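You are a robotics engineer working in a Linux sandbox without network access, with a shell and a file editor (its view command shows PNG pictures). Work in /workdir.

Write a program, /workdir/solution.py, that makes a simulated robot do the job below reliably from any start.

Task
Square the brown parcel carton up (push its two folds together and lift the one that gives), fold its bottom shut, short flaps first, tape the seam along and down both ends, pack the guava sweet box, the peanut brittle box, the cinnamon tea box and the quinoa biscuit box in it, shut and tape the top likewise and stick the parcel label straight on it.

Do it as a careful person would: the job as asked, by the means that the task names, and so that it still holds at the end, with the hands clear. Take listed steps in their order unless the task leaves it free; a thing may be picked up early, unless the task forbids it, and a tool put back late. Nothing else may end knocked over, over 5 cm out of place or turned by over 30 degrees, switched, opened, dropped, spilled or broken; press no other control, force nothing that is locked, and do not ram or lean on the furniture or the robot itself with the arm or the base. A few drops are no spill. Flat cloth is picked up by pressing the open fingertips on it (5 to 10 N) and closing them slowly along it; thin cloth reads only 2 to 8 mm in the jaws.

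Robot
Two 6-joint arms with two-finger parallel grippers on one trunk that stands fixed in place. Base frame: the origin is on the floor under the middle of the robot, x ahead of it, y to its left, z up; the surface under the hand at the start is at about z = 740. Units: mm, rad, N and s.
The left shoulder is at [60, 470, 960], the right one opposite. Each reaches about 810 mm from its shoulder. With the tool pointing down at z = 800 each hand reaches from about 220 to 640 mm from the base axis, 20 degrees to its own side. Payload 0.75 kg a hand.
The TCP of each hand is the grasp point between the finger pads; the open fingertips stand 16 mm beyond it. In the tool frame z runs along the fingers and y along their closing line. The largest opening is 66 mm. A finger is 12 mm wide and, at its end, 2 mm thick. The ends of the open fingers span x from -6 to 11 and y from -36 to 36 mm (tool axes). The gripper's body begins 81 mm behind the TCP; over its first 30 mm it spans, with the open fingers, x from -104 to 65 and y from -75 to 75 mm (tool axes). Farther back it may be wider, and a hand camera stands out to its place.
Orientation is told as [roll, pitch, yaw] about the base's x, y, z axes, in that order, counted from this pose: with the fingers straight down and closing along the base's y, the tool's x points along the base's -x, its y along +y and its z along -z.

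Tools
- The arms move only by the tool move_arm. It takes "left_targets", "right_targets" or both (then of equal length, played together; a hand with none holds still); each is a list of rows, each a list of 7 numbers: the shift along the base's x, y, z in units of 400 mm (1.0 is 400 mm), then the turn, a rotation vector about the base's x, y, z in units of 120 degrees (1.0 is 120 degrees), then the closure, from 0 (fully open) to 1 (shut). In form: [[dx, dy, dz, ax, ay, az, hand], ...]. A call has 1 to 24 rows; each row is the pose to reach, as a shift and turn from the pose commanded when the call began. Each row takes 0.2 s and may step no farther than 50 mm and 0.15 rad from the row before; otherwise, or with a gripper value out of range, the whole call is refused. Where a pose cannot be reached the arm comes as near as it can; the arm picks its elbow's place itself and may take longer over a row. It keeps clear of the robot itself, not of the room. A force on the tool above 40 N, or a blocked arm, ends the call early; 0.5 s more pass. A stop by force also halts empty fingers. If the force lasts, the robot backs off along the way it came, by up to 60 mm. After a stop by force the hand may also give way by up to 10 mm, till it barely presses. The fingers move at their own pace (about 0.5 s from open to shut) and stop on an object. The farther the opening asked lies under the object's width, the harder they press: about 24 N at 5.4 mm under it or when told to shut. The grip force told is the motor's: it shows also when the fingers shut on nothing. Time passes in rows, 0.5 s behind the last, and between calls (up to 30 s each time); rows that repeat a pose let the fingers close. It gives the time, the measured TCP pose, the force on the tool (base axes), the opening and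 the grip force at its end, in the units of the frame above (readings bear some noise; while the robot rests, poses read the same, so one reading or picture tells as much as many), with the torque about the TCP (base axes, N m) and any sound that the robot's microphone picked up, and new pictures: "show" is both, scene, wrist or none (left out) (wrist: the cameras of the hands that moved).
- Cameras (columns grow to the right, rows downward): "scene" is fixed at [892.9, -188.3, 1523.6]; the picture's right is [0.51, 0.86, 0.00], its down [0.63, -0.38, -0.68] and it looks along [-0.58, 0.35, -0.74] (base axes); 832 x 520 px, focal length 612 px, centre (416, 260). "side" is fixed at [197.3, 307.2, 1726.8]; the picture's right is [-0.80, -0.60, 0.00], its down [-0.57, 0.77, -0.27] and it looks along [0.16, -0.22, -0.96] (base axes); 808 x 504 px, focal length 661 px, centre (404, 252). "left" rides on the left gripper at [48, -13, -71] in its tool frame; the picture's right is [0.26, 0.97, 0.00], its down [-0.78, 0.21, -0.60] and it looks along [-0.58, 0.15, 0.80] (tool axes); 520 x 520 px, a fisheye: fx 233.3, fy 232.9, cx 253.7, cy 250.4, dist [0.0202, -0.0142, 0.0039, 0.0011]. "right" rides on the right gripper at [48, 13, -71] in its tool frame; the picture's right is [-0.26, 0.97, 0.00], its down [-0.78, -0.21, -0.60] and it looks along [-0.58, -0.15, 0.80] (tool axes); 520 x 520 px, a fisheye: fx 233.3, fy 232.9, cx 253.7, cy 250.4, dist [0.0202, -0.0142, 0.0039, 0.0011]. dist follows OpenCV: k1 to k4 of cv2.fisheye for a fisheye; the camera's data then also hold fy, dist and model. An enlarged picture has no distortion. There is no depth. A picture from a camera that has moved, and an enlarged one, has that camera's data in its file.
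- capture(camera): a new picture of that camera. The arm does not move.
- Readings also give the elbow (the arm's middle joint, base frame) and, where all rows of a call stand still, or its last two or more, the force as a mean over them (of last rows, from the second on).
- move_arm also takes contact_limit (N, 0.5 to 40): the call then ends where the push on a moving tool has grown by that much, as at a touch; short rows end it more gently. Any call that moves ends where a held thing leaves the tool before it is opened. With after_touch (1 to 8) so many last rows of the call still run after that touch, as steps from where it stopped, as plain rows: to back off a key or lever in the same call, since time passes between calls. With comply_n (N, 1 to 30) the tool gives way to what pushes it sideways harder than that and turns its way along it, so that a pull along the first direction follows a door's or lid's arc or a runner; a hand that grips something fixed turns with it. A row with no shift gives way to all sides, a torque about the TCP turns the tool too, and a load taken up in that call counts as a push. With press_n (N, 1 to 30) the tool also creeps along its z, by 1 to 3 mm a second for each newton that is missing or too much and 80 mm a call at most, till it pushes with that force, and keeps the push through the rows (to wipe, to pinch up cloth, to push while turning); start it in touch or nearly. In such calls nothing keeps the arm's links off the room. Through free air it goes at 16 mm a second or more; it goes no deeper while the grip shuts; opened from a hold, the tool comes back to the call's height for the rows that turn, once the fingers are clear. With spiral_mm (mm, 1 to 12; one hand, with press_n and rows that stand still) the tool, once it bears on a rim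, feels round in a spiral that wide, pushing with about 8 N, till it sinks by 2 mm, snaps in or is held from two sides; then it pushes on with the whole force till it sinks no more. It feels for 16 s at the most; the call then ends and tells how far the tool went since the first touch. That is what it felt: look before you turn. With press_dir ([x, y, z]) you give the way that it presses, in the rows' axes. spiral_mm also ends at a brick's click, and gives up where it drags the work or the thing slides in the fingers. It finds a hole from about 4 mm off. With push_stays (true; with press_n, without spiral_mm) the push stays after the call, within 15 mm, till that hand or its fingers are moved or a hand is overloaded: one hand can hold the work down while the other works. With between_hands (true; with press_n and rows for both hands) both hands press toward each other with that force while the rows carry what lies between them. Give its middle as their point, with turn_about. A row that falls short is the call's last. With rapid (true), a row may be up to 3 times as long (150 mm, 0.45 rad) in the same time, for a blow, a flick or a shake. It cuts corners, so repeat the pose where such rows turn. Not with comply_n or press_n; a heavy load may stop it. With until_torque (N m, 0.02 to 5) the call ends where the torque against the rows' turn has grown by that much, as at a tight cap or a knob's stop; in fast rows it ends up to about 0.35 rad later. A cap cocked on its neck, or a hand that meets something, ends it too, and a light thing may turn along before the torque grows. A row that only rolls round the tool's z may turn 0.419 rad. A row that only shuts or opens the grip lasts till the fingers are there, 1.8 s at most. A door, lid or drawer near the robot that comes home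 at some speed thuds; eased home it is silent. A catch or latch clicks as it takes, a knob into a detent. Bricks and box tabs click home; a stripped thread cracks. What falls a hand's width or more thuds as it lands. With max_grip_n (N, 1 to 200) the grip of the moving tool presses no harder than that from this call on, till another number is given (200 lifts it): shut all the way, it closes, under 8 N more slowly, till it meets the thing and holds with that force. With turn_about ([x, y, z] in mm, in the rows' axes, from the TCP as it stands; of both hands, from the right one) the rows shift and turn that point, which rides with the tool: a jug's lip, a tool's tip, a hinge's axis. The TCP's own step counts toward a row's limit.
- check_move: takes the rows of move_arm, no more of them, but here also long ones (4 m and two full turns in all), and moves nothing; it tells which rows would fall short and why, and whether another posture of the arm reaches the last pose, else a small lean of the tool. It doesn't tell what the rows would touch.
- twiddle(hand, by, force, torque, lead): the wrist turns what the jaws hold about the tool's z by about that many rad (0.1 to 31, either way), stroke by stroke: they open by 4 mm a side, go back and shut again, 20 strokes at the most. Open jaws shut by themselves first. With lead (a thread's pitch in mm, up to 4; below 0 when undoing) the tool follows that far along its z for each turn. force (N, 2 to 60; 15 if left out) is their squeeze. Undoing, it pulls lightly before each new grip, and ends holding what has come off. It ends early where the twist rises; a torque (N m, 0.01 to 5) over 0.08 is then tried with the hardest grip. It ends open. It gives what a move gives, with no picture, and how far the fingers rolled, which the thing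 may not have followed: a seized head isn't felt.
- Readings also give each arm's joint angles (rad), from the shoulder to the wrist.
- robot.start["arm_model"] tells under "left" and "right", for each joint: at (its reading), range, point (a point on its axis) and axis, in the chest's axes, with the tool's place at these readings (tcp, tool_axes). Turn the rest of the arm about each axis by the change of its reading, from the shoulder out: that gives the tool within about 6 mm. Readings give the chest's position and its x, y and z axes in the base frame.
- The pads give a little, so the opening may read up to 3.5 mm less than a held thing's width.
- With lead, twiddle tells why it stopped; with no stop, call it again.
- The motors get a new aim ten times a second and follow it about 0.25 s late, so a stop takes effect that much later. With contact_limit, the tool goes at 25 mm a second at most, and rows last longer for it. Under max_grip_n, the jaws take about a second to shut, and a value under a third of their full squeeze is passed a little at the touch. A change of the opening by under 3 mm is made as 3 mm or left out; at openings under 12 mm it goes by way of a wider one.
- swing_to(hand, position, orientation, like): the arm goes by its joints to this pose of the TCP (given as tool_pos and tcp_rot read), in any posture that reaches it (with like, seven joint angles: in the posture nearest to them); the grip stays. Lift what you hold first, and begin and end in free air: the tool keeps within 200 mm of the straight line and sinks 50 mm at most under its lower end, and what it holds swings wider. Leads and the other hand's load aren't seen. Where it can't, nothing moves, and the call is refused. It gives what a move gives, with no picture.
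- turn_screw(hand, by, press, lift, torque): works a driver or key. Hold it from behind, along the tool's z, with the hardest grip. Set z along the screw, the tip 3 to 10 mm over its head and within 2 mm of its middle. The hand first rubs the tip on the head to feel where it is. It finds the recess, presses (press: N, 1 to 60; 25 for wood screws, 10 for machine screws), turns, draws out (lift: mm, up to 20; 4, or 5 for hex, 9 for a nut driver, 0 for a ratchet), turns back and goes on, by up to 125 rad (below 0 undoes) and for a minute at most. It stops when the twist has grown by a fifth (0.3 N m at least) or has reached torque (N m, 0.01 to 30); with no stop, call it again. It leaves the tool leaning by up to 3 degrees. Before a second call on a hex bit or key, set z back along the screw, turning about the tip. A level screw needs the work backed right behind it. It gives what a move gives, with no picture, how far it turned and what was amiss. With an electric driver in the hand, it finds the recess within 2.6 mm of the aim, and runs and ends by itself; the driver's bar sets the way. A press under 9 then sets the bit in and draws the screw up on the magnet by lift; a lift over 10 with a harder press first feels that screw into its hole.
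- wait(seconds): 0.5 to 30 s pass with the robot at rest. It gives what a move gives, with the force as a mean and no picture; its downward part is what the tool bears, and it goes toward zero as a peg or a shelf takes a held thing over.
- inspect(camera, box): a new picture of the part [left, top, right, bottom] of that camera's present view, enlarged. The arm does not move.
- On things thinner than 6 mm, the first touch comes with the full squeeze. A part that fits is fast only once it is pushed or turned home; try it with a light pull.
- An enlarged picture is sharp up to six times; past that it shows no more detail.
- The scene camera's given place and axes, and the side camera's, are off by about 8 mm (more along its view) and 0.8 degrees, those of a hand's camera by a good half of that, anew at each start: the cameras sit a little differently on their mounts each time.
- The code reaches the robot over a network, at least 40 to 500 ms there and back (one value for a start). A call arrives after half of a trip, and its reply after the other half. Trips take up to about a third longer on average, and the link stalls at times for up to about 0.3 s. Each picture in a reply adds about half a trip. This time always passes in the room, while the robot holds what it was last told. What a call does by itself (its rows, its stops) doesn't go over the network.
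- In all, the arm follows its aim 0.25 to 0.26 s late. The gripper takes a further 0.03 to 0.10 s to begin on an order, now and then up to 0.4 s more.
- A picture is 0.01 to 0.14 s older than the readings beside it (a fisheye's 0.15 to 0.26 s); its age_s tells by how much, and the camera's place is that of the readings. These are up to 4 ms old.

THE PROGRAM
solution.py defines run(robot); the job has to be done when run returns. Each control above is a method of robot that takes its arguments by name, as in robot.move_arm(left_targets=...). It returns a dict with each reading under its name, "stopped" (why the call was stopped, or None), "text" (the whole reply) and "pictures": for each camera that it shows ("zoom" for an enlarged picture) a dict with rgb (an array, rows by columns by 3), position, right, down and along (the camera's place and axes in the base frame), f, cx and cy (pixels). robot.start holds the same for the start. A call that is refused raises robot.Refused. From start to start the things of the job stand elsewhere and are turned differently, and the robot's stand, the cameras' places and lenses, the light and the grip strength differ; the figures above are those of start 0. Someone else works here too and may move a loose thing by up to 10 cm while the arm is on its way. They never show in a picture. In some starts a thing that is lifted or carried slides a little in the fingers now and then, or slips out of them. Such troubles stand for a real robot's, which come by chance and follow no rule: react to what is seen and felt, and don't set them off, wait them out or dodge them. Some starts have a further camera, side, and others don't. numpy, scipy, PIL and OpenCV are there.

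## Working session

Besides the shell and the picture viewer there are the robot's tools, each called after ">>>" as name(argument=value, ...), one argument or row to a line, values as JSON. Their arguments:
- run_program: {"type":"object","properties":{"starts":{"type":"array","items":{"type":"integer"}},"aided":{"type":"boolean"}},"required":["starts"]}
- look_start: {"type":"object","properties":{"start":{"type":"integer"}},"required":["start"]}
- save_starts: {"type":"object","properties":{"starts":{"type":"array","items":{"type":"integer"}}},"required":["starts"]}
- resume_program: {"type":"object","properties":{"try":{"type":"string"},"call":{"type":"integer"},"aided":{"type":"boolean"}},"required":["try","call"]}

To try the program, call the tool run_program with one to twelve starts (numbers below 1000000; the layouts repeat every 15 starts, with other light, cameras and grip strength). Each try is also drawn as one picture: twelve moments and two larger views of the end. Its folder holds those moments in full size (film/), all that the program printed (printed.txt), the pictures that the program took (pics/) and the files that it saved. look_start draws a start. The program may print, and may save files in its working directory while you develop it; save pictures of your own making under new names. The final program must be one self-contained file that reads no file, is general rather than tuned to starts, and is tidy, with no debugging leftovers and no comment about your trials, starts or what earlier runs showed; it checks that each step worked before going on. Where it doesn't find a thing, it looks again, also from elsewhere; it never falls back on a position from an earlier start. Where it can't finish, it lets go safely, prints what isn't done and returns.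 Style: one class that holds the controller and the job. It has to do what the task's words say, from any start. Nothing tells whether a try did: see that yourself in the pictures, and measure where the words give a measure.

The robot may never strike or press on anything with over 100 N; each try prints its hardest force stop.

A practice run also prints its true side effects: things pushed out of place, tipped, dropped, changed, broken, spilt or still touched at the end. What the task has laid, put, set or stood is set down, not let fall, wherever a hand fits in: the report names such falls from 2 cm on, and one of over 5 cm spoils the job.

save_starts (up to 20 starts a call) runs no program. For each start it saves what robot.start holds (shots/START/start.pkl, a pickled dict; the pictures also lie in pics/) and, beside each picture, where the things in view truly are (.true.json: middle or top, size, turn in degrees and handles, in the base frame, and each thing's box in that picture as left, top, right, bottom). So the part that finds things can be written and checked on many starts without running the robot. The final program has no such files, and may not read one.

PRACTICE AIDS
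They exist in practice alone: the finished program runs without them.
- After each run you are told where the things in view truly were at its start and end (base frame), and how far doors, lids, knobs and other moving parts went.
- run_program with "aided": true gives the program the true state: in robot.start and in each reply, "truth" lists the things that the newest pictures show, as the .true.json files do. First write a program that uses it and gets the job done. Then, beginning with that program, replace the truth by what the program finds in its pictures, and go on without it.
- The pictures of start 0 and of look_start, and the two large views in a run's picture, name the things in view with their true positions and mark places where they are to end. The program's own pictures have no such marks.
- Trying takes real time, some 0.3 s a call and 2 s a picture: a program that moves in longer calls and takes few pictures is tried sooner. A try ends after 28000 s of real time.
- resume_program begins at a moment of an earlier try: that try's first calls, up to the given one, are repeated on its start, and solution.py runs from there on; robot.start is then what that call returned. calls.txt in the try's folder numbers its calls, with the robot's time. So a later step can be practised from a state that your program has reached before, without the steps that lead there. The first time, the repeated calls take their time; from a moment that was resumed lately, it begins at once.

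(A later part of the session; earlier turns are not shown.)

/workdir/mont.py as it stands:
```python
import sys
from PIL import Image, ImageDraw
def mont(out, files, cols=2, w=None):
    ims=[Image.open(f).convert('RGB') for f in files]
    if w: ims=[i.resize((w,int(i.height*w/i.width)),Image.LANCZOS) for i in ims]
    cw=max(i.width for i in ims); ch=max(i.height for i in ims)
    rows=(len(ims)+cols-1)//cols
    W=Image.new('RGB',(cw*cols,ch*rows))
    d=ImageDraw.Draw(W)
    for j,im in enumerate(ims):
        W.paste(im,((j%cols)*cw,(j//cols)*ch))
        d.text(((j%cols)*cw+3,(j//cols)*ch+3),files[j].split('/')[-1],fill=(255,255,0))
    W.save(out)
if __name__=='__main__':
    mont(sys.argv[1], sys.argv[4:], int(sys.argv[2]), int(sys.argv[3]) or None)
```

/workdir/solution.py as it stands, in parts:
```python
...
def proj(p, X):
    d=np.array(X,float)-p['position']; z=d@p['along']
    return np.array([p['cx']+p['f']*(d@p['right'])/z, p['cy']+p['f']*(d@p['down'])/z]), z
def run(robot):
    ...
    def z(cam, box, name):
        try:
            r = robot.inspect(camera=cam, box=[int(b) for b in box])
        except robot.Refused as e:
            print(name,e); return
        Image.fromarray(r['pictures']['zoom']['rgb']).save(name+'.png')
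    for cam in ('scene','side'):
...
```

View /workdir/v/a.png

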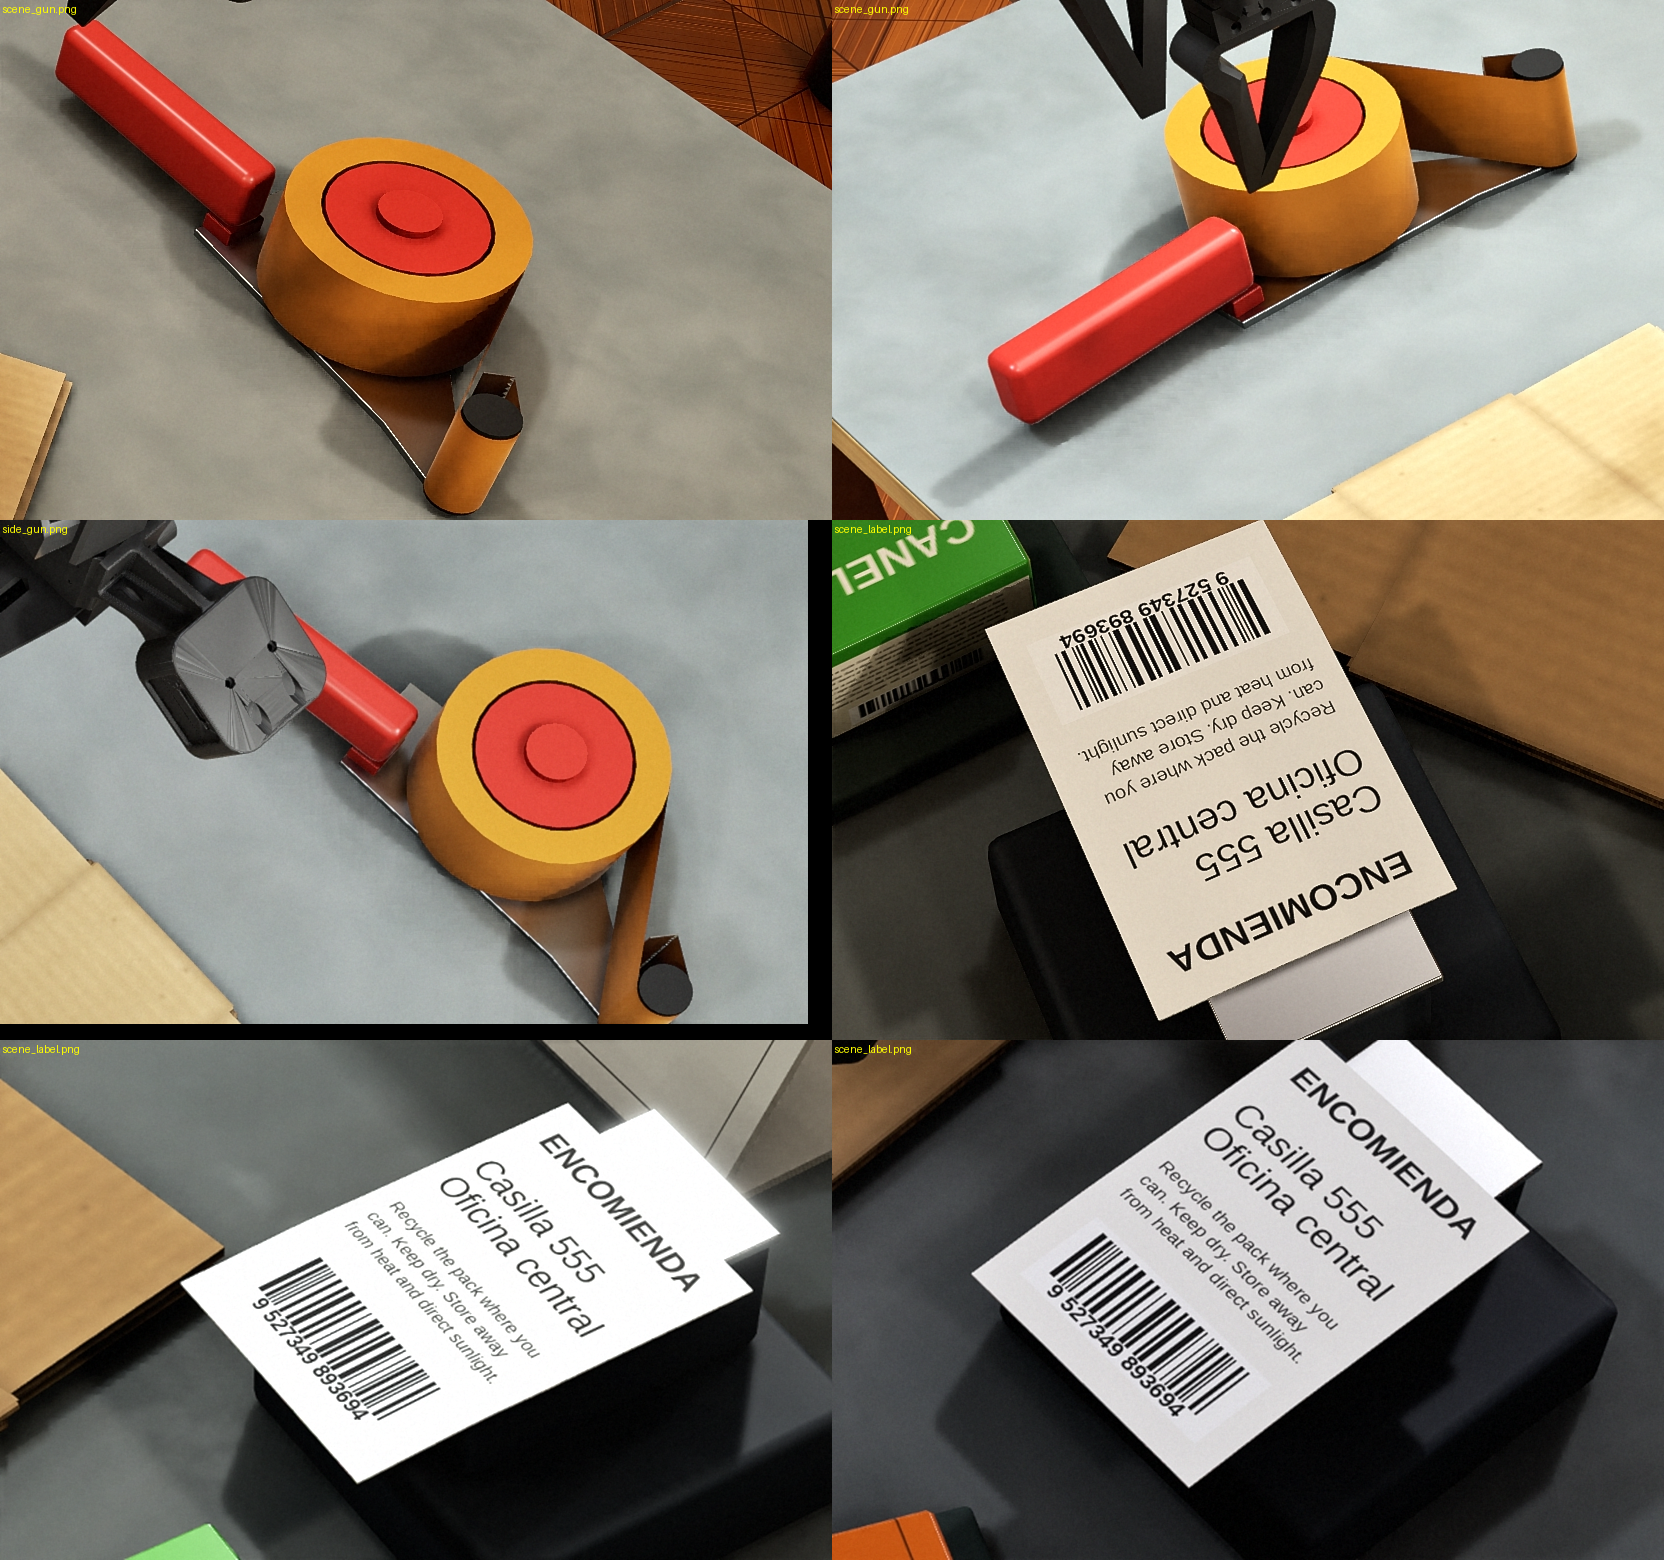

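View /workdir/v/b.png

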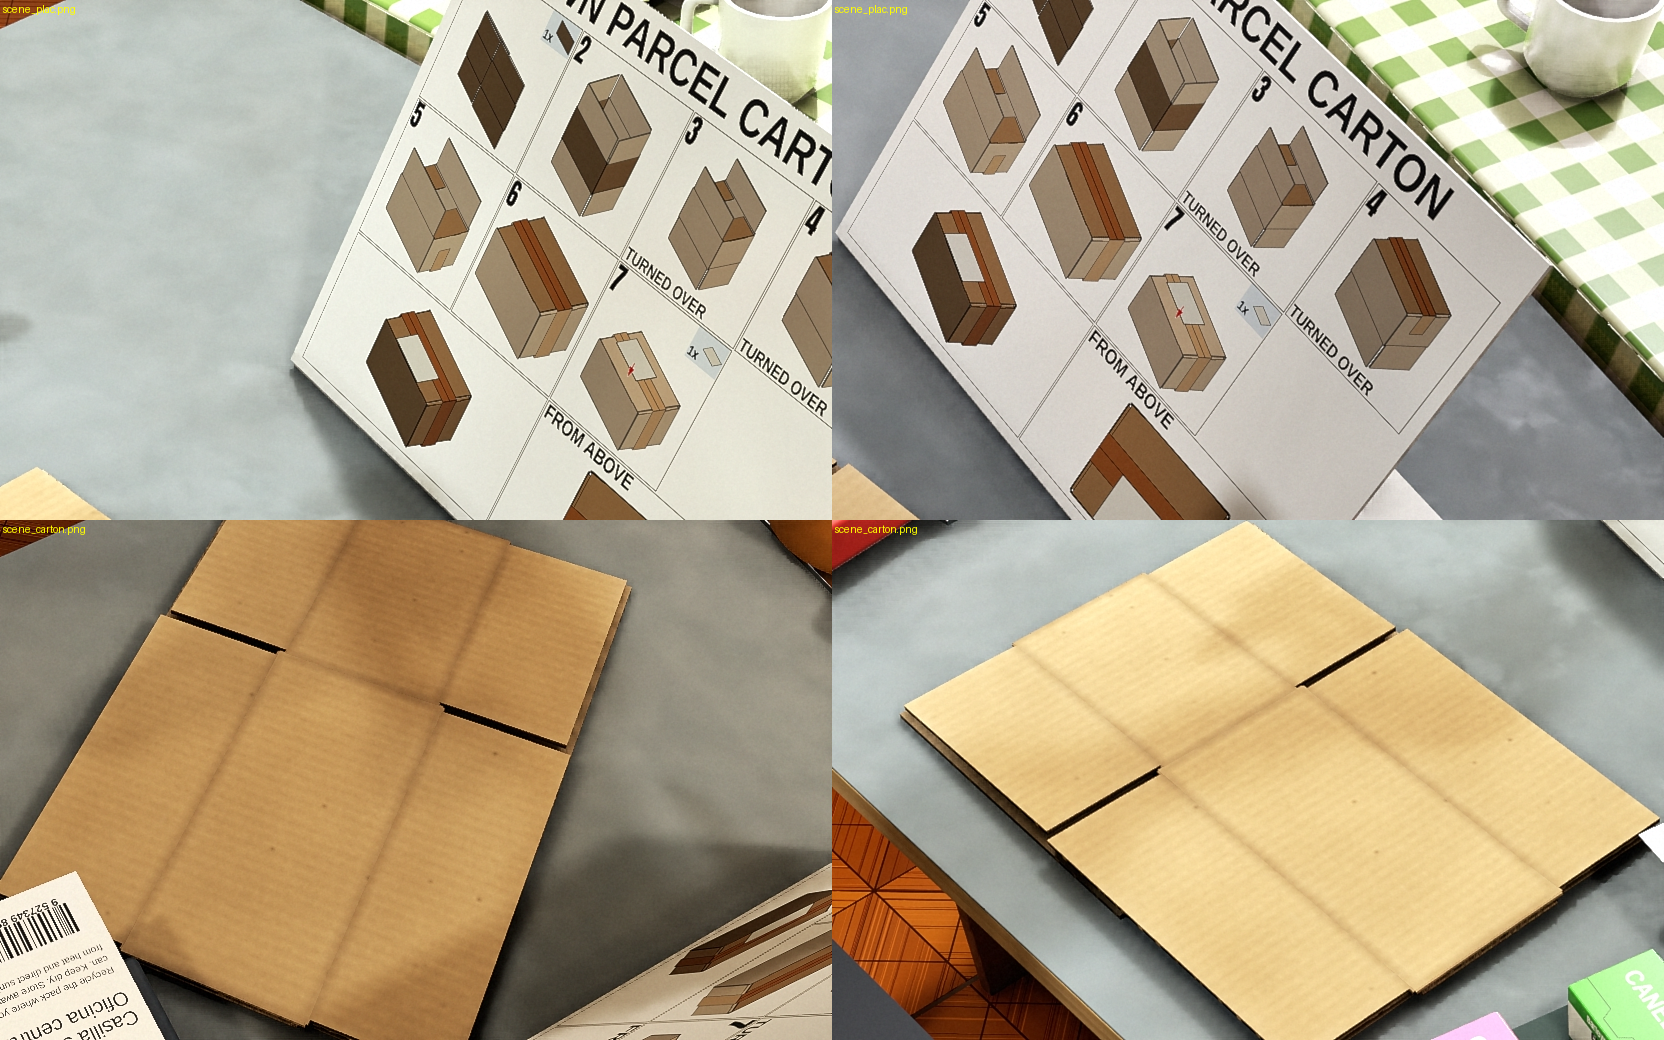

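```bash
cd /workdir; cat > topmap.py <<'EOF'
import pickle, numpy as np, cv2
from PIL import Image
def project(p,X):
    d=X-p['position']; x=d@p['right']; y=d@p['down']; z=d@p['along']
    if p.get('model')=='fisheye':
        r=np.hypot(x,y)+1e-9; th=np.arctan2(r,z); k=p['dist']
        td=th*(1+k[0]*th**2+k[1]*th**4+k[2]*th**6+k[3]*th**8)
        return p['cx']+p['f']*td*x/r, p['cy']+p['fy']*td*y/r
    return p['cx']+p['f']*x/z, p['cy']+p['f']*y/z
def top(p,z=740,s=0.35,x0=100,x1=1000,y0=-550,y1=900):
    xs=np.arange(x1,x0,-1/s); ys=np.arange(y1,y0,-1/s)
    X=np.stack(np.broadcast_arrays(xs[:,None],ys[None,:],z),-1).astype(float)
    u,v=project(p,X)
    im=cv2.remap(p['rgb'],u.astype('f4'),v.astype('f4'),cv2.INTER_LINEAR)
    return im,(lambda x,y:(int((y1-y)*s),int((x1-x)*s)))
if __name__=='__main__':
    out=[]
    for i in range(15):
        S=pickle.load(open(f'shots/{i}/start.pkl','rb'))
        im,f=top(S['pictures']['scene'])
        im=im.copy()
        for x in range(100,1001,100): cv2.line(im,f(x,900),f(x,880),(255,255,0),1); cv2.putText(im,str(x),f(x,875),0,0.3,(255,255,0))
        for y in range(-500,900,100): cv2.line(im,f(100,y),f(120,y),(255,255,0),1); cv2.putText(im,str(y),f(125,y+20),0,0.3,(255,255,0))
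        for sy in (470,-470):
            cv2.circle(im,f(60,sy),int(600*.35),(0,255,255),1)
        cv2.putText(im,f"{i} {list(S['pictures'])[3:]}",(40,20),0,0.6,(255,0,0),2)
        out.append(im)
        print(i,[ (c,np.round(p['position']).tolist(),round(p['f']),p['rgb'].shape[:2]) for c,p in S['pictures'].items() if c in('scene','side')],S['left_tool_pos'],S['right_tool_pos'],S['left_tcp_rot'],S['right_tcp_rot'])
    W=np.vstack([np.hstack(out[r*3:r*3+3]) for r in range(5)])
    Image.fromarray(W).save('v/top.png')
EOF
python3 topmap.py
```

```text
0 [('scene', [893.0, -188.0, 1524.0], 612, (520, 832)), ('side', [197.0, 307.0, 1727.0], 661, (504, 808))] [440.8, 362.0, 974.2] [345.0, -74.1, 1013.8] [0.005, 0.014, 0.0] [-0.012, 0.009, 0.003]
1 [('scene', [-65.0, -534.0, 1664.0], 596, (520, 832)), ('side', [604.0, -0.0, 1904.0], 608, (504, 808))] [358.0, 394.9, 1000.8] [397.1, -597.7, 937.9] [0.001, 0.012, -0.002] [0.01, 0.026, -0.003]
2 [('scene', [81.0, 570.0, 1574.0], 567, (520, 832)), ('side', [270.0, -107.0, 1737.0], 492, (504, 808))] [330.6, 349.7, 995.3] [286.9, -22.6, 1008.6] [0.005, 0.014, 0.0] [-0.014, 0.007, 0.007]
3 [('scene', [698.0, 592.0, 1634.0], 448, (520, 832)), ('side', [140.0, 205.0, 2144.0], 692, (504, 808))] [364.9, 202.6, 1035.5] [330.4, -122.6, 1046.5] [0.01, 0.01, -0.004] [-0.012, 0.01, 0.003]
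4 [('scene', [-101.0, 1095.0, 2134.0], 714, (520, 832)), ('side', [185.0, 418.0, 1717.0], 654, (504, 808))] [424.3, 421.0, 1006.4] [287.6, -19.0, 1073.7] [0.002, 0.014, 0.0] [-0.016, 0.009, 0.005]
5 [('scene', [46.0, -508.0, 1900.0], 714, (520, 832)), ('side', [219.0, 487.0, 1739.0], 570, (504, 808))] [334.7, 323.1, 1064.2] [287.4, 17.9, 948.2] [0.006, 0.014, -0.002] [-0.017, 0.007, 0.005]
6 [('scene', [-85.0, 868.0, 1813.0], 714, (520, 832)), ('side', [-63.0, -125.0, 1861.0], 618, (504, 808))] [376.9, 327.2, 986.6] [373.5, -647.7, 936.9] [0.006, 0.012, -0.002] [0.012, 0.026, -0.002]
7 [('scene', [190.0, 780.0, 1457.0], 574, (520, 832)), ('side', [6.0, 47.0, 1764.0], 633, (504, 808))] [352.7, 223.1, 991.0] [278.1, -74.6, 1065.1] [0.008, 0.011, -0.002] [-0.012, 0.005, 0.005]
8 [('scene', [341.0, 809.0, 1430.0], 560, (520, 832)), ('side', [272.0, -180.0, 1756.0], 433, (504, 808))] [359.2, 212.1, 979.8] [346.1, -63.8, 982.9] [0.01, 0.012, -0.002] [-0.014, 0.008, 0.005]
9 [('scene', [106.0, 751.0, 1350.0], 633, (520, 832)), ('side', [191.0, -214.0, 1703.0], 466, (504, 808))] [369.6, 252.8, 1041.4] [347.4, -58.2, 1009.9] [0.009, 0.01, -0.002] [-0.014, 0.009, 0.004]
10 [('scene', [213.0, -707.0, 1687.0], 714, (520, 832)), ('side', [289.0, 14.0, 1899.0], 519, (504, 808))] [350.4, 296.7, 996.6] [373.8, -647.1, 961.1] [0.007, 0.012, -0.002] [0.014, 0.026, -0.002]
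11 [('scene', [-72.0, 1066.0, 2161.0], 714, (520, 832)), ('side', [18.0, 52.0, 1726.0], 592, (504, 808))] [434.8, 351.3, 1038.6] [288.3, -3.8, 1038.3] [0.005, 0.016, -0.001] [-0.016, 0.007, 0.005]
12 [('scene', [104.0, 726.0, 1425.0], 679, (520, 832)), ('side', [140.0, -193.0, 2060.0], 621, (504, 808))] [344.9, 235.2, 1021.0] [342.8, -81.1, 977.5] [0.009, 0.012, -0.004] [-0.014, 0.011, 0.004]
13 [('scene', [-365.0, 1084.0, 1946.0], 714, (520, 832)), ('side', [324.0, -355.0, 1773.0], 542, (504, 808))] [328.1, 130.0, 988.5] [378.1, -173.2, 978.3] [0.011, 0.01, -0.004] [-0.011, 0.014, 0.003]
14 [('scene', [70.0, 754.0, 1926.0], 714, (520, 832)), ('side', [262.0, -40.0, 1803.0], 393, (504, 808))] [367.1, 281.3, 1010.6] [347.0, -57.5, 989.4] [0.007, 0.012, 0.0] [-0.014, 0.009, 0.005]
```

View /workdir/v/top.png

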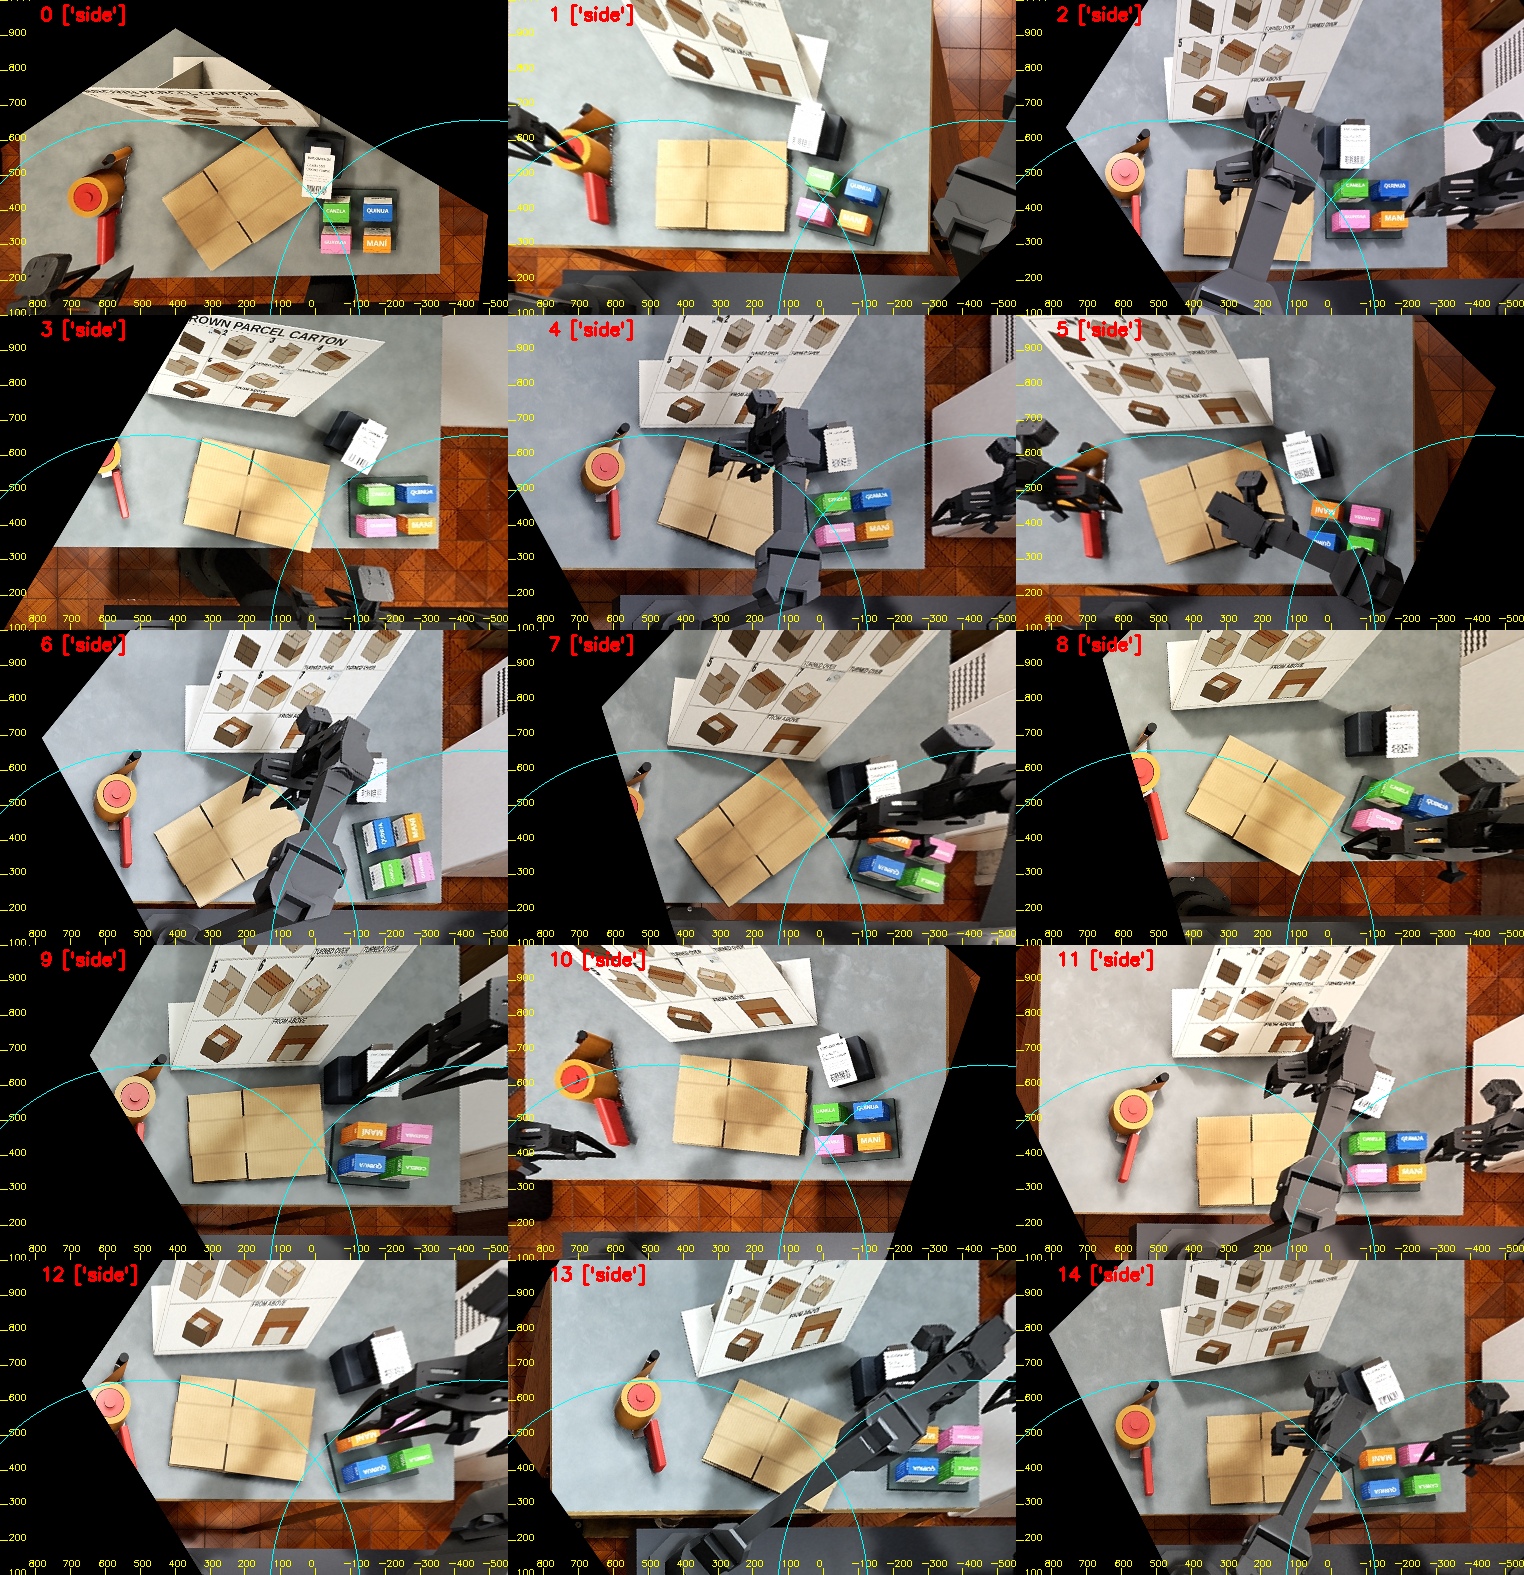

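```bash
cd /workdir; cat > dev.py <<'EOF'
import numpy as np, time, json, pickle
from scipy.spatial.transform import Rotation as Rot
from PIL import Image
np.set_printoptions(precision=1,suppress=True,linewidth=200)
R0=np.diag([-1.,1.,-1.])
A=lambda *v: np.array(v,float)
def unit(v): v=np.asarray(v,float); return v/np.linalg.norm(v)
def rot(axis,deg): return Rot.from_rotvec(unit(axis)*np.radians(deg)).as_matrix()
def frame(z,y=None,x=None):
    z=unit(z)
    if y is not None:
        y=np.asarray(y,float); y=unit(y-z*(y@z)); x=np.cross(y,z)
    else:
        x=np.asarray(x,float); x=unit(x-z*(x@z)); y=np.cross(z,x)
    return np.stack([x,y,z],1)
def rv(R): return Rot.from_matrix(R).as_rotvec()
def project(p,X):
    d=np.asarray(X,float)-p['position']; x=d@p['right']; y=d@p['down']; z=d@p['along']
    if p.get('model')=='fisheye':
        r=np.hypot(x,y)+1e-9; th=np.arctan2(r,z); k=p['dist']
        td=th*(1+k[0]*th**2+k[1]*th**4+k[2]*th**6+k[3]*th**8)
        return np.stack([p['cx']+p['f']*td*x/r, p['cy']+p['fy']*td*y/r],-1)
    return np.stack([p['cx']+p['f']*x/z, p['cy']+p['f']*y/z],-1)
H=('left','right')
class Dev:
    def __init__(s,robot):
        s.r=robot; s.last=robot.start; s.n=0; s.t0=time.time()
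        s.cams=dict(pickle.load(open('/workdir/cams.pkl','rb'))) if False else {}
        s.cams.update({c:p for c,p in robot.start.get('pictures',{}).items() if c in('scene','side')})
        s.cmd={h:s.pose(h) for h in H}
        s.g={h:(0. if s.last[h+'_grip_width']>64 else 1.) for h in H}
        s.T={}; s.note(robot.start)
    def note(s,r):
        if r.get('truth'):
            for t in r['truth']: s.T[t['name'].replace('brown parcel carton','c').strip()]=t
    def pose(s,h):
        return A(*s.last[h+'_tool_pos']), Rot.from_euler('xyz',s.last[h+'_tcp_rot']).as_matrix()@R0
    def rep(s,tag,hs=H):
        r=s.last; o=f"{tag} t={r['clock']:.1f} real={time.time()-s.t0:.0f}"
        for h in hs:
            p,R=s.pose(h); c,Rc=s.cmd[h]
            o+=f" |{h[0]} {p} e={p-c} er={np.degrees(rv(R@Rc.T))} F={A(*r[h+'_wrist_force'])} w={r[h+'_grip_width']}"
        if r['stopped']: o+=' STOP '+str(r['stopped'])
        print(o)
    def move(s,left=None,right=None,step=40,astep=0.13,hold=0,tag='',**kw):
        """waypoints (p,R,g); None keeps"""
        W={h:w for h,w in zip(H,(left,right)) if w is not None}
        for h in W:
            if isinstance(W[h],tuple): W[h]=[W[h]]
        n=max(len(w) for w in W.values()); rows={h:[] for h in W}
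        cur={h:(*s.cmd[h],s.g[h]) for h in W}
        for i in range(n):
            nx={}; k=1
            for h in W:
                w=W[h][min(i,len(W[h])-1)]; w=tuple(w)+(None,)*(3-len(w))
                nx[h]=tuple(cur[h][j] if w[j] is None else (np.asarray(w[j],float) if j<2 else w[j]) for j in range(3))
                k=max(k,int(np.ceil(np.linalg.norm(nx[h][0]-cur[h][0])/step)),int(np.ceil(np.linalg.norm(rv(nx[h][1]@cur[h][1].T))/astep)))
            for h in W:
                v=rv(nx[h][1]@cur[h][1].T)
                for j in range(1,k+1):
                    rows[h].append((cur[h][0]+(nx[h][0]-cur[h][0])*j/k,Rot.from_rotvec(v*j/k).as_matrix()@cur[h][1],nx[h][2]))
            cur=nx
        for h in W: rows[h]+=[rows[h][-1]]*hold
        N=len(rows[next(iter(W))])
        for a in range(0,N,20):
            args={}
            for h in W:
                p0,Rc=s.cmd[h]
                args[h+'_targets']=[[*map(float,(p-p0)/400),*map(float,rv(R@Rc.T)/np.radians(120)),float(g)] for p,R,g in rows[h][a:a+20]]
            r=s.r.move_arm(**args,**kw); s.last=r; s.note(r)
            for h in W:
                p,R,g=rows[h][a:a+20][-1]; s.cmd[h]=(p,R); s.g[h]=g
            if r['stopped'] or kw.get('press_n') or kw.get('comply_n'):
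                if tag: s.rep(tag,W); tag=''
                for h in W: s.cmd[h]=s.pose(h)
            if r['stopped']: break
        if tag: s.rep(tag,W)
        return r
    def look(s,name,X=None,size=250,cams=('scene','side')):
        for c in cams:
            if c in H or X is None:
                r=s.r.capture(camera=c); p=r['pictures'][c]
            else:
                if c not in s.cams: s.cams[c]=s.r.capture(camera=c)['pictures'][c]
                p=s.cams[c]; u=project(p,X); h=size*p['f']/((A(*X)-p['position'])@p['along']); hh,ww=p['rgb'].shape[:2]
                r=s.r.inspect(camera=c,box=[int(max(0,u[0]-h)),int(max(0,u[1]-h*.62)),int(min(ww,u[0]+h)),int(min(hh,u[1]+h*.62))]); p=r['pictures']['zoom']
            s.note(r); Image.fromarray(p['rgb']).save(f'{name}_{c}.png')
        s.ang(name,r)
    def ang(s,tag,r=None):
        print(tag,' '.join(f"{k[2:].replace(' flap','').replace(' ','_')}={t['now']:.0f}" for k,t in sorted(s.T.items()) if 'now' in t), {k:(t.get('centre',t.get('top')),t.get('yaw'),t.get('tilt')) for k,t in s.T.items() if k in('c','c inside')})
EOF
cat > solution.py <<'EOF'
import sys; sys.path.insert(0,'/workdir')
from dev import *
def run(robot):
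    d=Dev(robot)
    RL=frame([0,-0.2,-1],x=[0,1,0])
    rad=unit([387,560,0])
    RR=frame(rad*np.sin(np.radians(35))+A(0,0,-1)*np.cos(np.radians(35)),y=[-.5,1*0.35,0])
    d.move(left=(A(451,490,850),RL,0),right=(A(420,-200,950),R0,1),tag='a')
    print(d.last['text'])
    d.move(right=(A(447,75,860),RR,1),tag='b')
    d.move(left=(A(451,490,770),RL,0),right=(A(447,75,770),RR,1),tag='c')
    d.look('c',A(450,280,780),330)
    d.move(left=(A(451,490,740),RL,0),contact_limit=4,step=5,tag='d')
    print(d.last['text'])
    d.move(right=(A(447,75,735),RR,1),contact_limit=4,step=5,tag='e')
    d.look('e',A(450,280,780),330,cams=('scene','side','left','right'))
EOF
```

```text
(no output)
```

>>> run_program(
  starts=[1],
  aided=true,
)

```text
start 1: the program ran to its end; ended at 12 s after 11 calls; force stops 0; side effects: parcel cinnamon is still touched; picture: runs/004_start1/film.png
truly, at the start (base frame, mm): guava sweet box middle [366.0, 4.0, 768.0], turned -104.0 degrees; brown parcel carton inside top [406.0, 357.0, 818.0], turned -91.0 degrees; peanut brittle box middle [340.0, -105.0, 766.0], turned -104.0 degrees; cinnamon tea box middle [450.0, -17.0, 769.0], turned -104.0 degrees; quinoa biscuit box middle [424.0, -126.0, 767.0], turned -104.0 degrees; parcel label middle [562.0, 5.0, 815.0], turned -102.0 degrees; brown parcel carton left bottom flap middle [366.0, 393.0, 748.0], turned to 0.0 degrees (shut 90.0, open 0.0); brown parcel carton front bottom flap middle [362.0, 358.0, 742.0], turned to 0.0 degrees (shut 90.0, open 0.0); brown parcel carton left wall middle [451.0, 392.0, 748.0], turned to 2.0 degrees (shut 90.0, open 0.0); brown parcel carton left top flap middle [536.0, 391.0, 748.0], turned to 0.0 degrees (shut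 90.0, open 0.0); brown parcel carton back bottom flap middle [360.0, 208.0, 751.0], turned to 0.0 degrees (shut 90.0, open 0.0); brown parcel carton front top flap middle [539.0, 355.0, 742.0], turned to 0.0 degrees (shut 90.0, open 0.0); brown parcel carton back wall middle [449.0, 207.0, 751.0], turned to 178.0 degrees (shut 90.0, open 0.0); brown parcel carton right bottom flap middle [363.0, 173.0, 744.0], turned to -0.0 degrees (shut 90.0, open 0.0); brown parcel carton right wall middle [448.0, 171.0, 744.0], turned to 2.0 degrees (shut 90.0, open 0.0); brown parcel carton back top flap middle [537.0, 206.0, 751.0], turned to 0.0 degrees (shut 90.0, open 0.0)
truly, at the end (base frame, mm): brown parcel carton middle [450.0, 357.0, 742.0], turned -91.0 degrees; guava sweet box middle [366.0, 4.0, 768.0], turned -104.0 degrees; brown parcel carton inside top [406.0, 357.0, 818.0], turned -91.0 degrees; peanut brittle box middle [340.0, -105.0, 766.0], turned -104.0 degrees; cinnamon tea box middle [450.0, -16.0, 769.0], turned -104.0 degrees; quinoa biscuit box middle [424.0, -126.0, 767.0], turned -104.0 degrees; parcel label middle [562.0, 5.0, 815.0], turned -102.0 degrees; brown parcel carton right wall middle [448.0, 171.0, 744.0], turned to 2.0 degrees (shut 90.0, open 0.0); brown parcel carton left wall middle [451.0, 392.0, 748.0], turned to 2.0 degrees (shut 90.0, open 0.0); brown parcel carton right bottom flap middle [363.0, 173.0, 744.0], turned to -0.0 degrees (shut 90.0, open 0.0); brown parcel carton left top flap middle [536.0, 391.0, 748.0], turned to 0.0 degrees (shut 90.0, open 0.0); brown parcel carton left bottom flap middle [366.0, 393.0, 748.0], turned to 0.0 degrees (shut 90.0, open 0.0); brown parcel carton right top flap middle [533.0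, 170.0, 744.0], turned to -0.0 degrees (shut 90.0, open 0.0); brown parcel carton back wall middle [449.0, 207.0, 751.0], turned to 178.0 degrees (shut 90.0, open 0.0); goods board middle [395.0, -61.0, 744.0], turned -104.0 degrees; red tape gun middle [476.0, 631.0, 769.0], turned 8.0 degrees
truly, parts that move: brown parcel carton left bottom flap turns from 90 (shut) to 0 (open) degrees: 0 at the start, 0 to 0 on the way, 0 at the end; brown parcel carton front bottom flap turns from 90 (shut) to 0 (open) degrees: 0 at the start, 0 to 0 on the way, 0 at the end; brown parcel carton left wall turns from 90 (shut) to 0 (open) degrees: 2 at the start, 2 to 2 on the way, 2 at the end; brown parcel carton left top flap turns from 90 (shut) to 0 (open) degrees: 0 at the start, 0 to 0 on the way, 0 at the end; brown parcel carton back bottom flap turns from 90 (shut) to 0 (open) degrees: 0 at the start, 0 to 0 on the way, 0 at the end; brown parcel carton front top flap turns from 90 (shut) to 0 (open) degrees: 0 at the start, 0 to 0 on the way, 0 at the end; brown parcel carton back wall turns from 90 (shut) to 0 (open) degrees: 178 at the start, 178 to 178 on the way, 178 at the end; brown parcel carton right bottom flap turns from 90 (shut) to 0 (open) degrees: -0 at the start, -0 to -0 on the way, -0 at the end
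, -0.01, 1.332, 0.646]
right_elbow: [187.1, -374.1, 1220.9]
left joints allow a turn about the tool's z of: [1.047, -4.887]
right joints allow a turn about the tool's z of: [2.269, -3.665]
chest position: [-0.1, -0.0, 960.0]
chest axes: [[1.0, 0.0, 0.0], [0.0, 1.0, 0.0], [0.0, 0.0, 1.0]]
b t=5.6 real=5 |r [445.1  68.  852.3] e=[-1.9 -7.  -7.7] er=[-0.8  0.4 -0.5] F=[-5.1 -7.1  0.9] w=0.0
c t=6.8 real=6 |l [451.9 489.3 772.3] e=[ 0.9 -0.7  2.3] er=[-0.9  0.7 -0.2] F=[0.8 0.4 2.1] w=66.0 |r [446.9  71.2 770.9] e=[-0.1 -3.8  0.9] er=[ 0.  -0.2 -0.4] F=[-1.  -1.2  4.6] w=0.0
c back_bottom=0 back_top=0 back_wall=178 front_bottom=0 front_top=0 left_bottom=0 left_top=0 left_wall=2 right_bottom=-0 right_top=-0 right_wall=2 {'c inside': ([406.0, 357.0, 818.0], -91.0, None)}
d t=9.2 real=12 |l [451.5 489.6 756.9] e=[ 0.5 -0.4 16.9] er=[-1.   0.7 -0.2] F=[-2.  -1.   1.7] w=66.0 STOP stopped in row 5 (left hand): the force on the tool changed by as much as was asked; the commanded pose now lies on the row's line, as far along as the tool got
clock: 9.2
left_tool_pos: [451.5, 489.6, 756.9]
left_tcp_rot: [-0.012, -0.215, -1.572]
left_wrist_force: [-2.0, -1.0, 1.7]
left_wrist_torque: [0.05, -0.26, 0.08]
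left_grip_width: 66.0
left_grasp_force: 0.0
left_joint angles: [-0.157, 0.553, 0.0, 1.899, 0.307, 0.757, -1.962]
left_elbow: [266.0, 501.9, 1183.9]
right_tool_pos: [446.8, 71.6, 770.9]
right_tcp_rot: [0.0, -0.614, 0.96]
right_wrist_force: [-0.2, 1.5, 0.9]
right_wrist_torque: [-0.12, 0.0, 0.05]
right_grip_width: 0.0
right_grasp_force: 25.7
right_joint angles: [0.949, 0.998, 0.0, 1.054, 0.014, 0.476, -0.023]
right_elbow: [226.0, -239.0, 1073.0]
left joints allow a turn about the tool's z of: [1.047, -4.887]
chest position: [-0.2, -0.0, 960.0]
chest axes: [[1.0, 0.0, 0.0001], [0.0, 1.0, 0.0001], [-0.0001, -0.0001, 1.0]]
stopped in row 5 (left hand): the force on the tool changed by as much as was asked; the commanded pose now lies on the row's line, as far along as the tool got
e t=10.4 real=14 |r [447.2  73.4 770.6] e=[ 0.2 -1.6 35.6] er=[ 0.5 -0.6  0.4] F=[2.5 3.4 2. ] w=0.0 STOP stopped in row 4 (right hand): the force on the tool changed by as much as was asked; the commanded pose now lies on the row's line, as far along as the tool got
e back_bottom=0 back_top=0 back_wall=178 front_bottom=0 front_top=0 left_bottom=0 left_top=0 left_wall=2 right_bottom=-0 right_top=-0 right_wall=2 {'c inside': ([406.0, 357.0, 818.0], -91.0, None), 'c': ([450.0, 357.0, 742.0], -91.0, 0)}
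```

```bash
cd /workdir; R=runs/004_start1; python3 mont.py v/a.png 2 0 $R/e_scene.png $R/e_side.png $R/e_left.png $R/e_right.png; cat $R/calls.txt
```

```text
1 3.2 s move_arm
2 5.6 s move_arm
3 6.8 s move_arm
4 6.8 s inspect
5 7.2 s inspect
6 9.2 s move_arm
7 10.4 s move_arm
8 10.5 s inspect
9 10.9 s inspect
10 11.2 s capture
11 11.5 s capture
```

View /workdir/v/a.png

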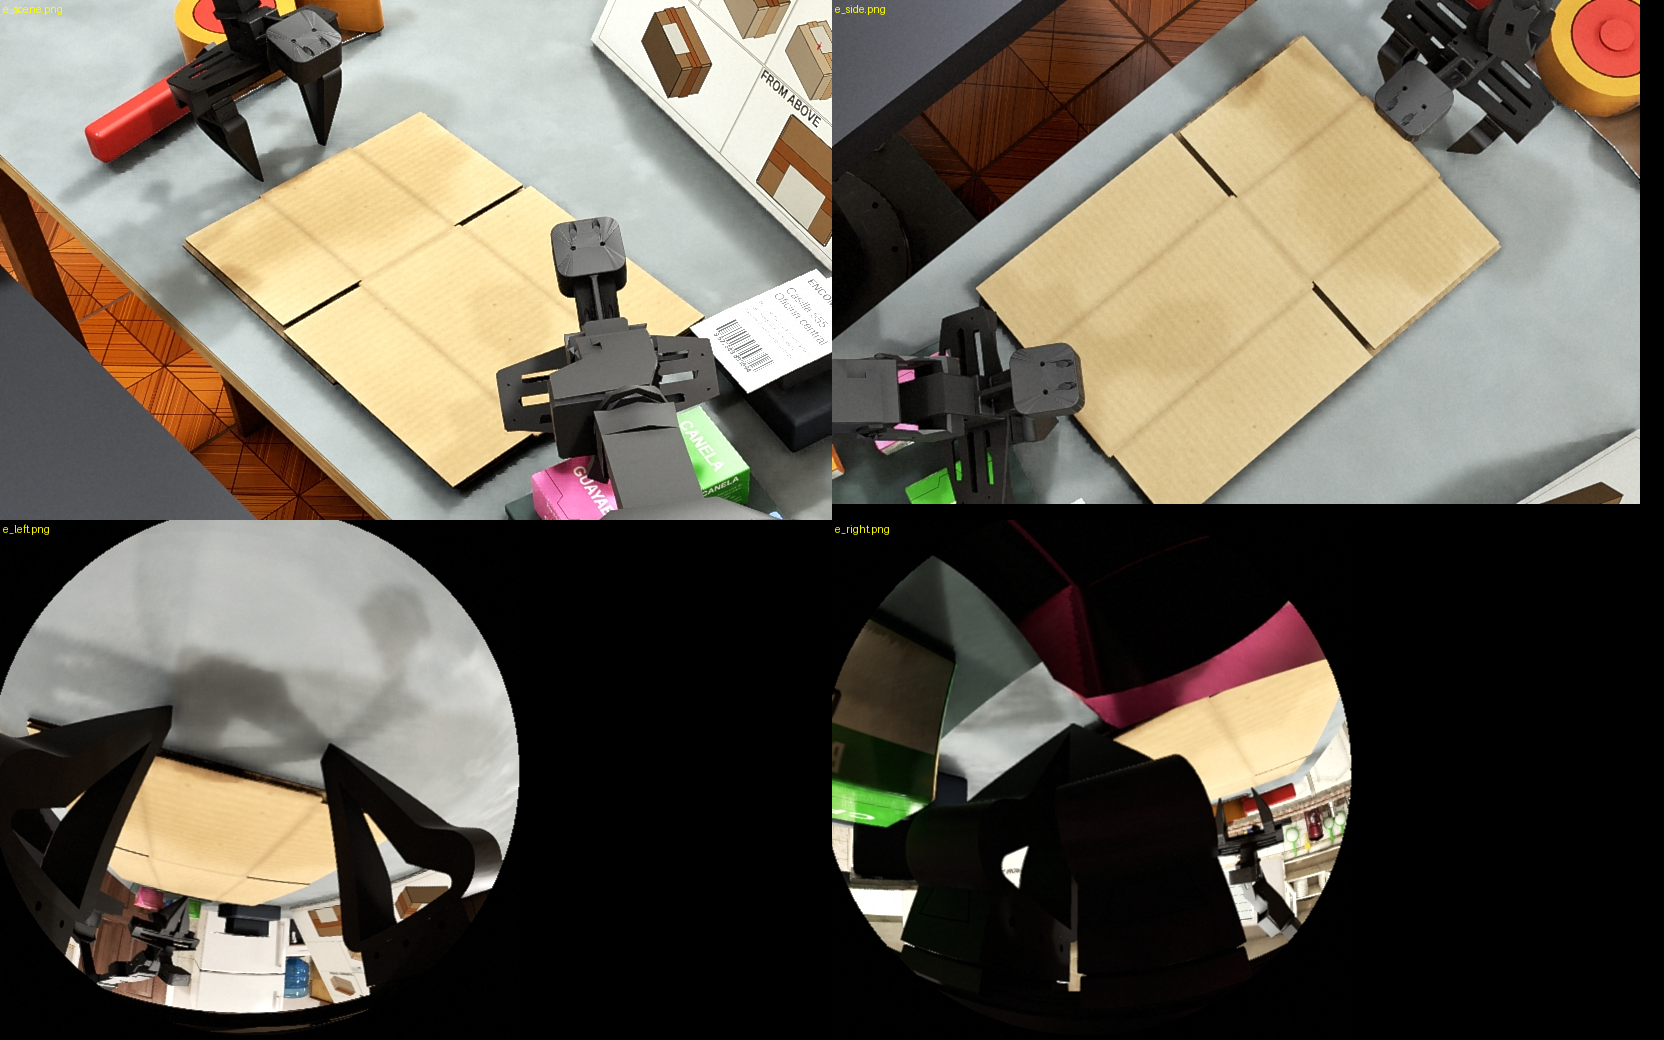

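```bash
cd /workdir; cat > solution.py <<'EOF'
import sys; sys.path.insert(0,'/workdir')
from dev import *
def run(robot):
    d=Dev(robot)
    bw=d.T['c back wall']; Pr=A(*bw['pivot']); u=unit(A(*bw['centre'])*[1,1,0]-Pr*[1,1,0]); Z=A(0,0,1)
    Pr[2]=740; Pl=Pr+u*370
    def lean(dirn,deg): return dirn*np.sin(np.radians(deg))-Z*np.cos(np.radians(deg))
    RL=frame(lean(-u,40),x=u*1.0); RR=frame(lean(u,10),x=-u)
    tip=lambda P,R: P-16*R[:,2]
    d.move(left=(tip(Pl+u*25+Z*100,RL),RL,0.3),right=(tip(Pr-u*20+Z*130,RR),RR,0.3),tag='a')
    d.move(left=(tip(Pl+u*25+Z*20,RL),),right=(tip(Pr-u*20+Z*20,RR),),tag='b')
    d.move(left=(tip(Pl+u*25-Z*10,RL),),contact_limit=4,step=5,tag='dl')
    d.move(right=(tip(Pr-u*20-Z*10,RR),),contact_limit=4,step=5,tag='dr')
    pl=d.cmd['left'][0]+Z*0; pr=d.cmd['right'][0]+Z*0
    d.move(left=(pl-u*25,),right=(pr+u*20,),step=5,tag='in')
    C=Pr+u*180+Z*60
    d.look('0',C,330)
    pl=pl-u*25; pr=pr+u*20
    for k,ths in enumerate(([0,3,6,10,15,20],[25,30,35,40,45,50],[55,60,65,70,75,80],[85,90,95,100])):
        L=[];R=[]
        for th in ths:
            t=np.radians(th)
            L.append((pl-u*(150*(1-np.cos(t))+4),))
            Rr=frame(lean(u,10+min(th,60)*0.6),x=-u)
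            R.append((tip(pr+16*RR[:,2]+Z*(150*np.sin(t)-min(th,60)*.3)+u*4,Rr),Rr))
        d.move(left=L,right=R,step=8,tag=f'th{ths[-1]}')
        d.look(str(k+1),C,330)
    d.move(left=(d.cmd['left'][0]+u*30,),right=(d.cmd['right'][0]-u*60,),step=8,tag='rel')
    d.look('5',C,330)
EOF
```

```text
(no output)
```

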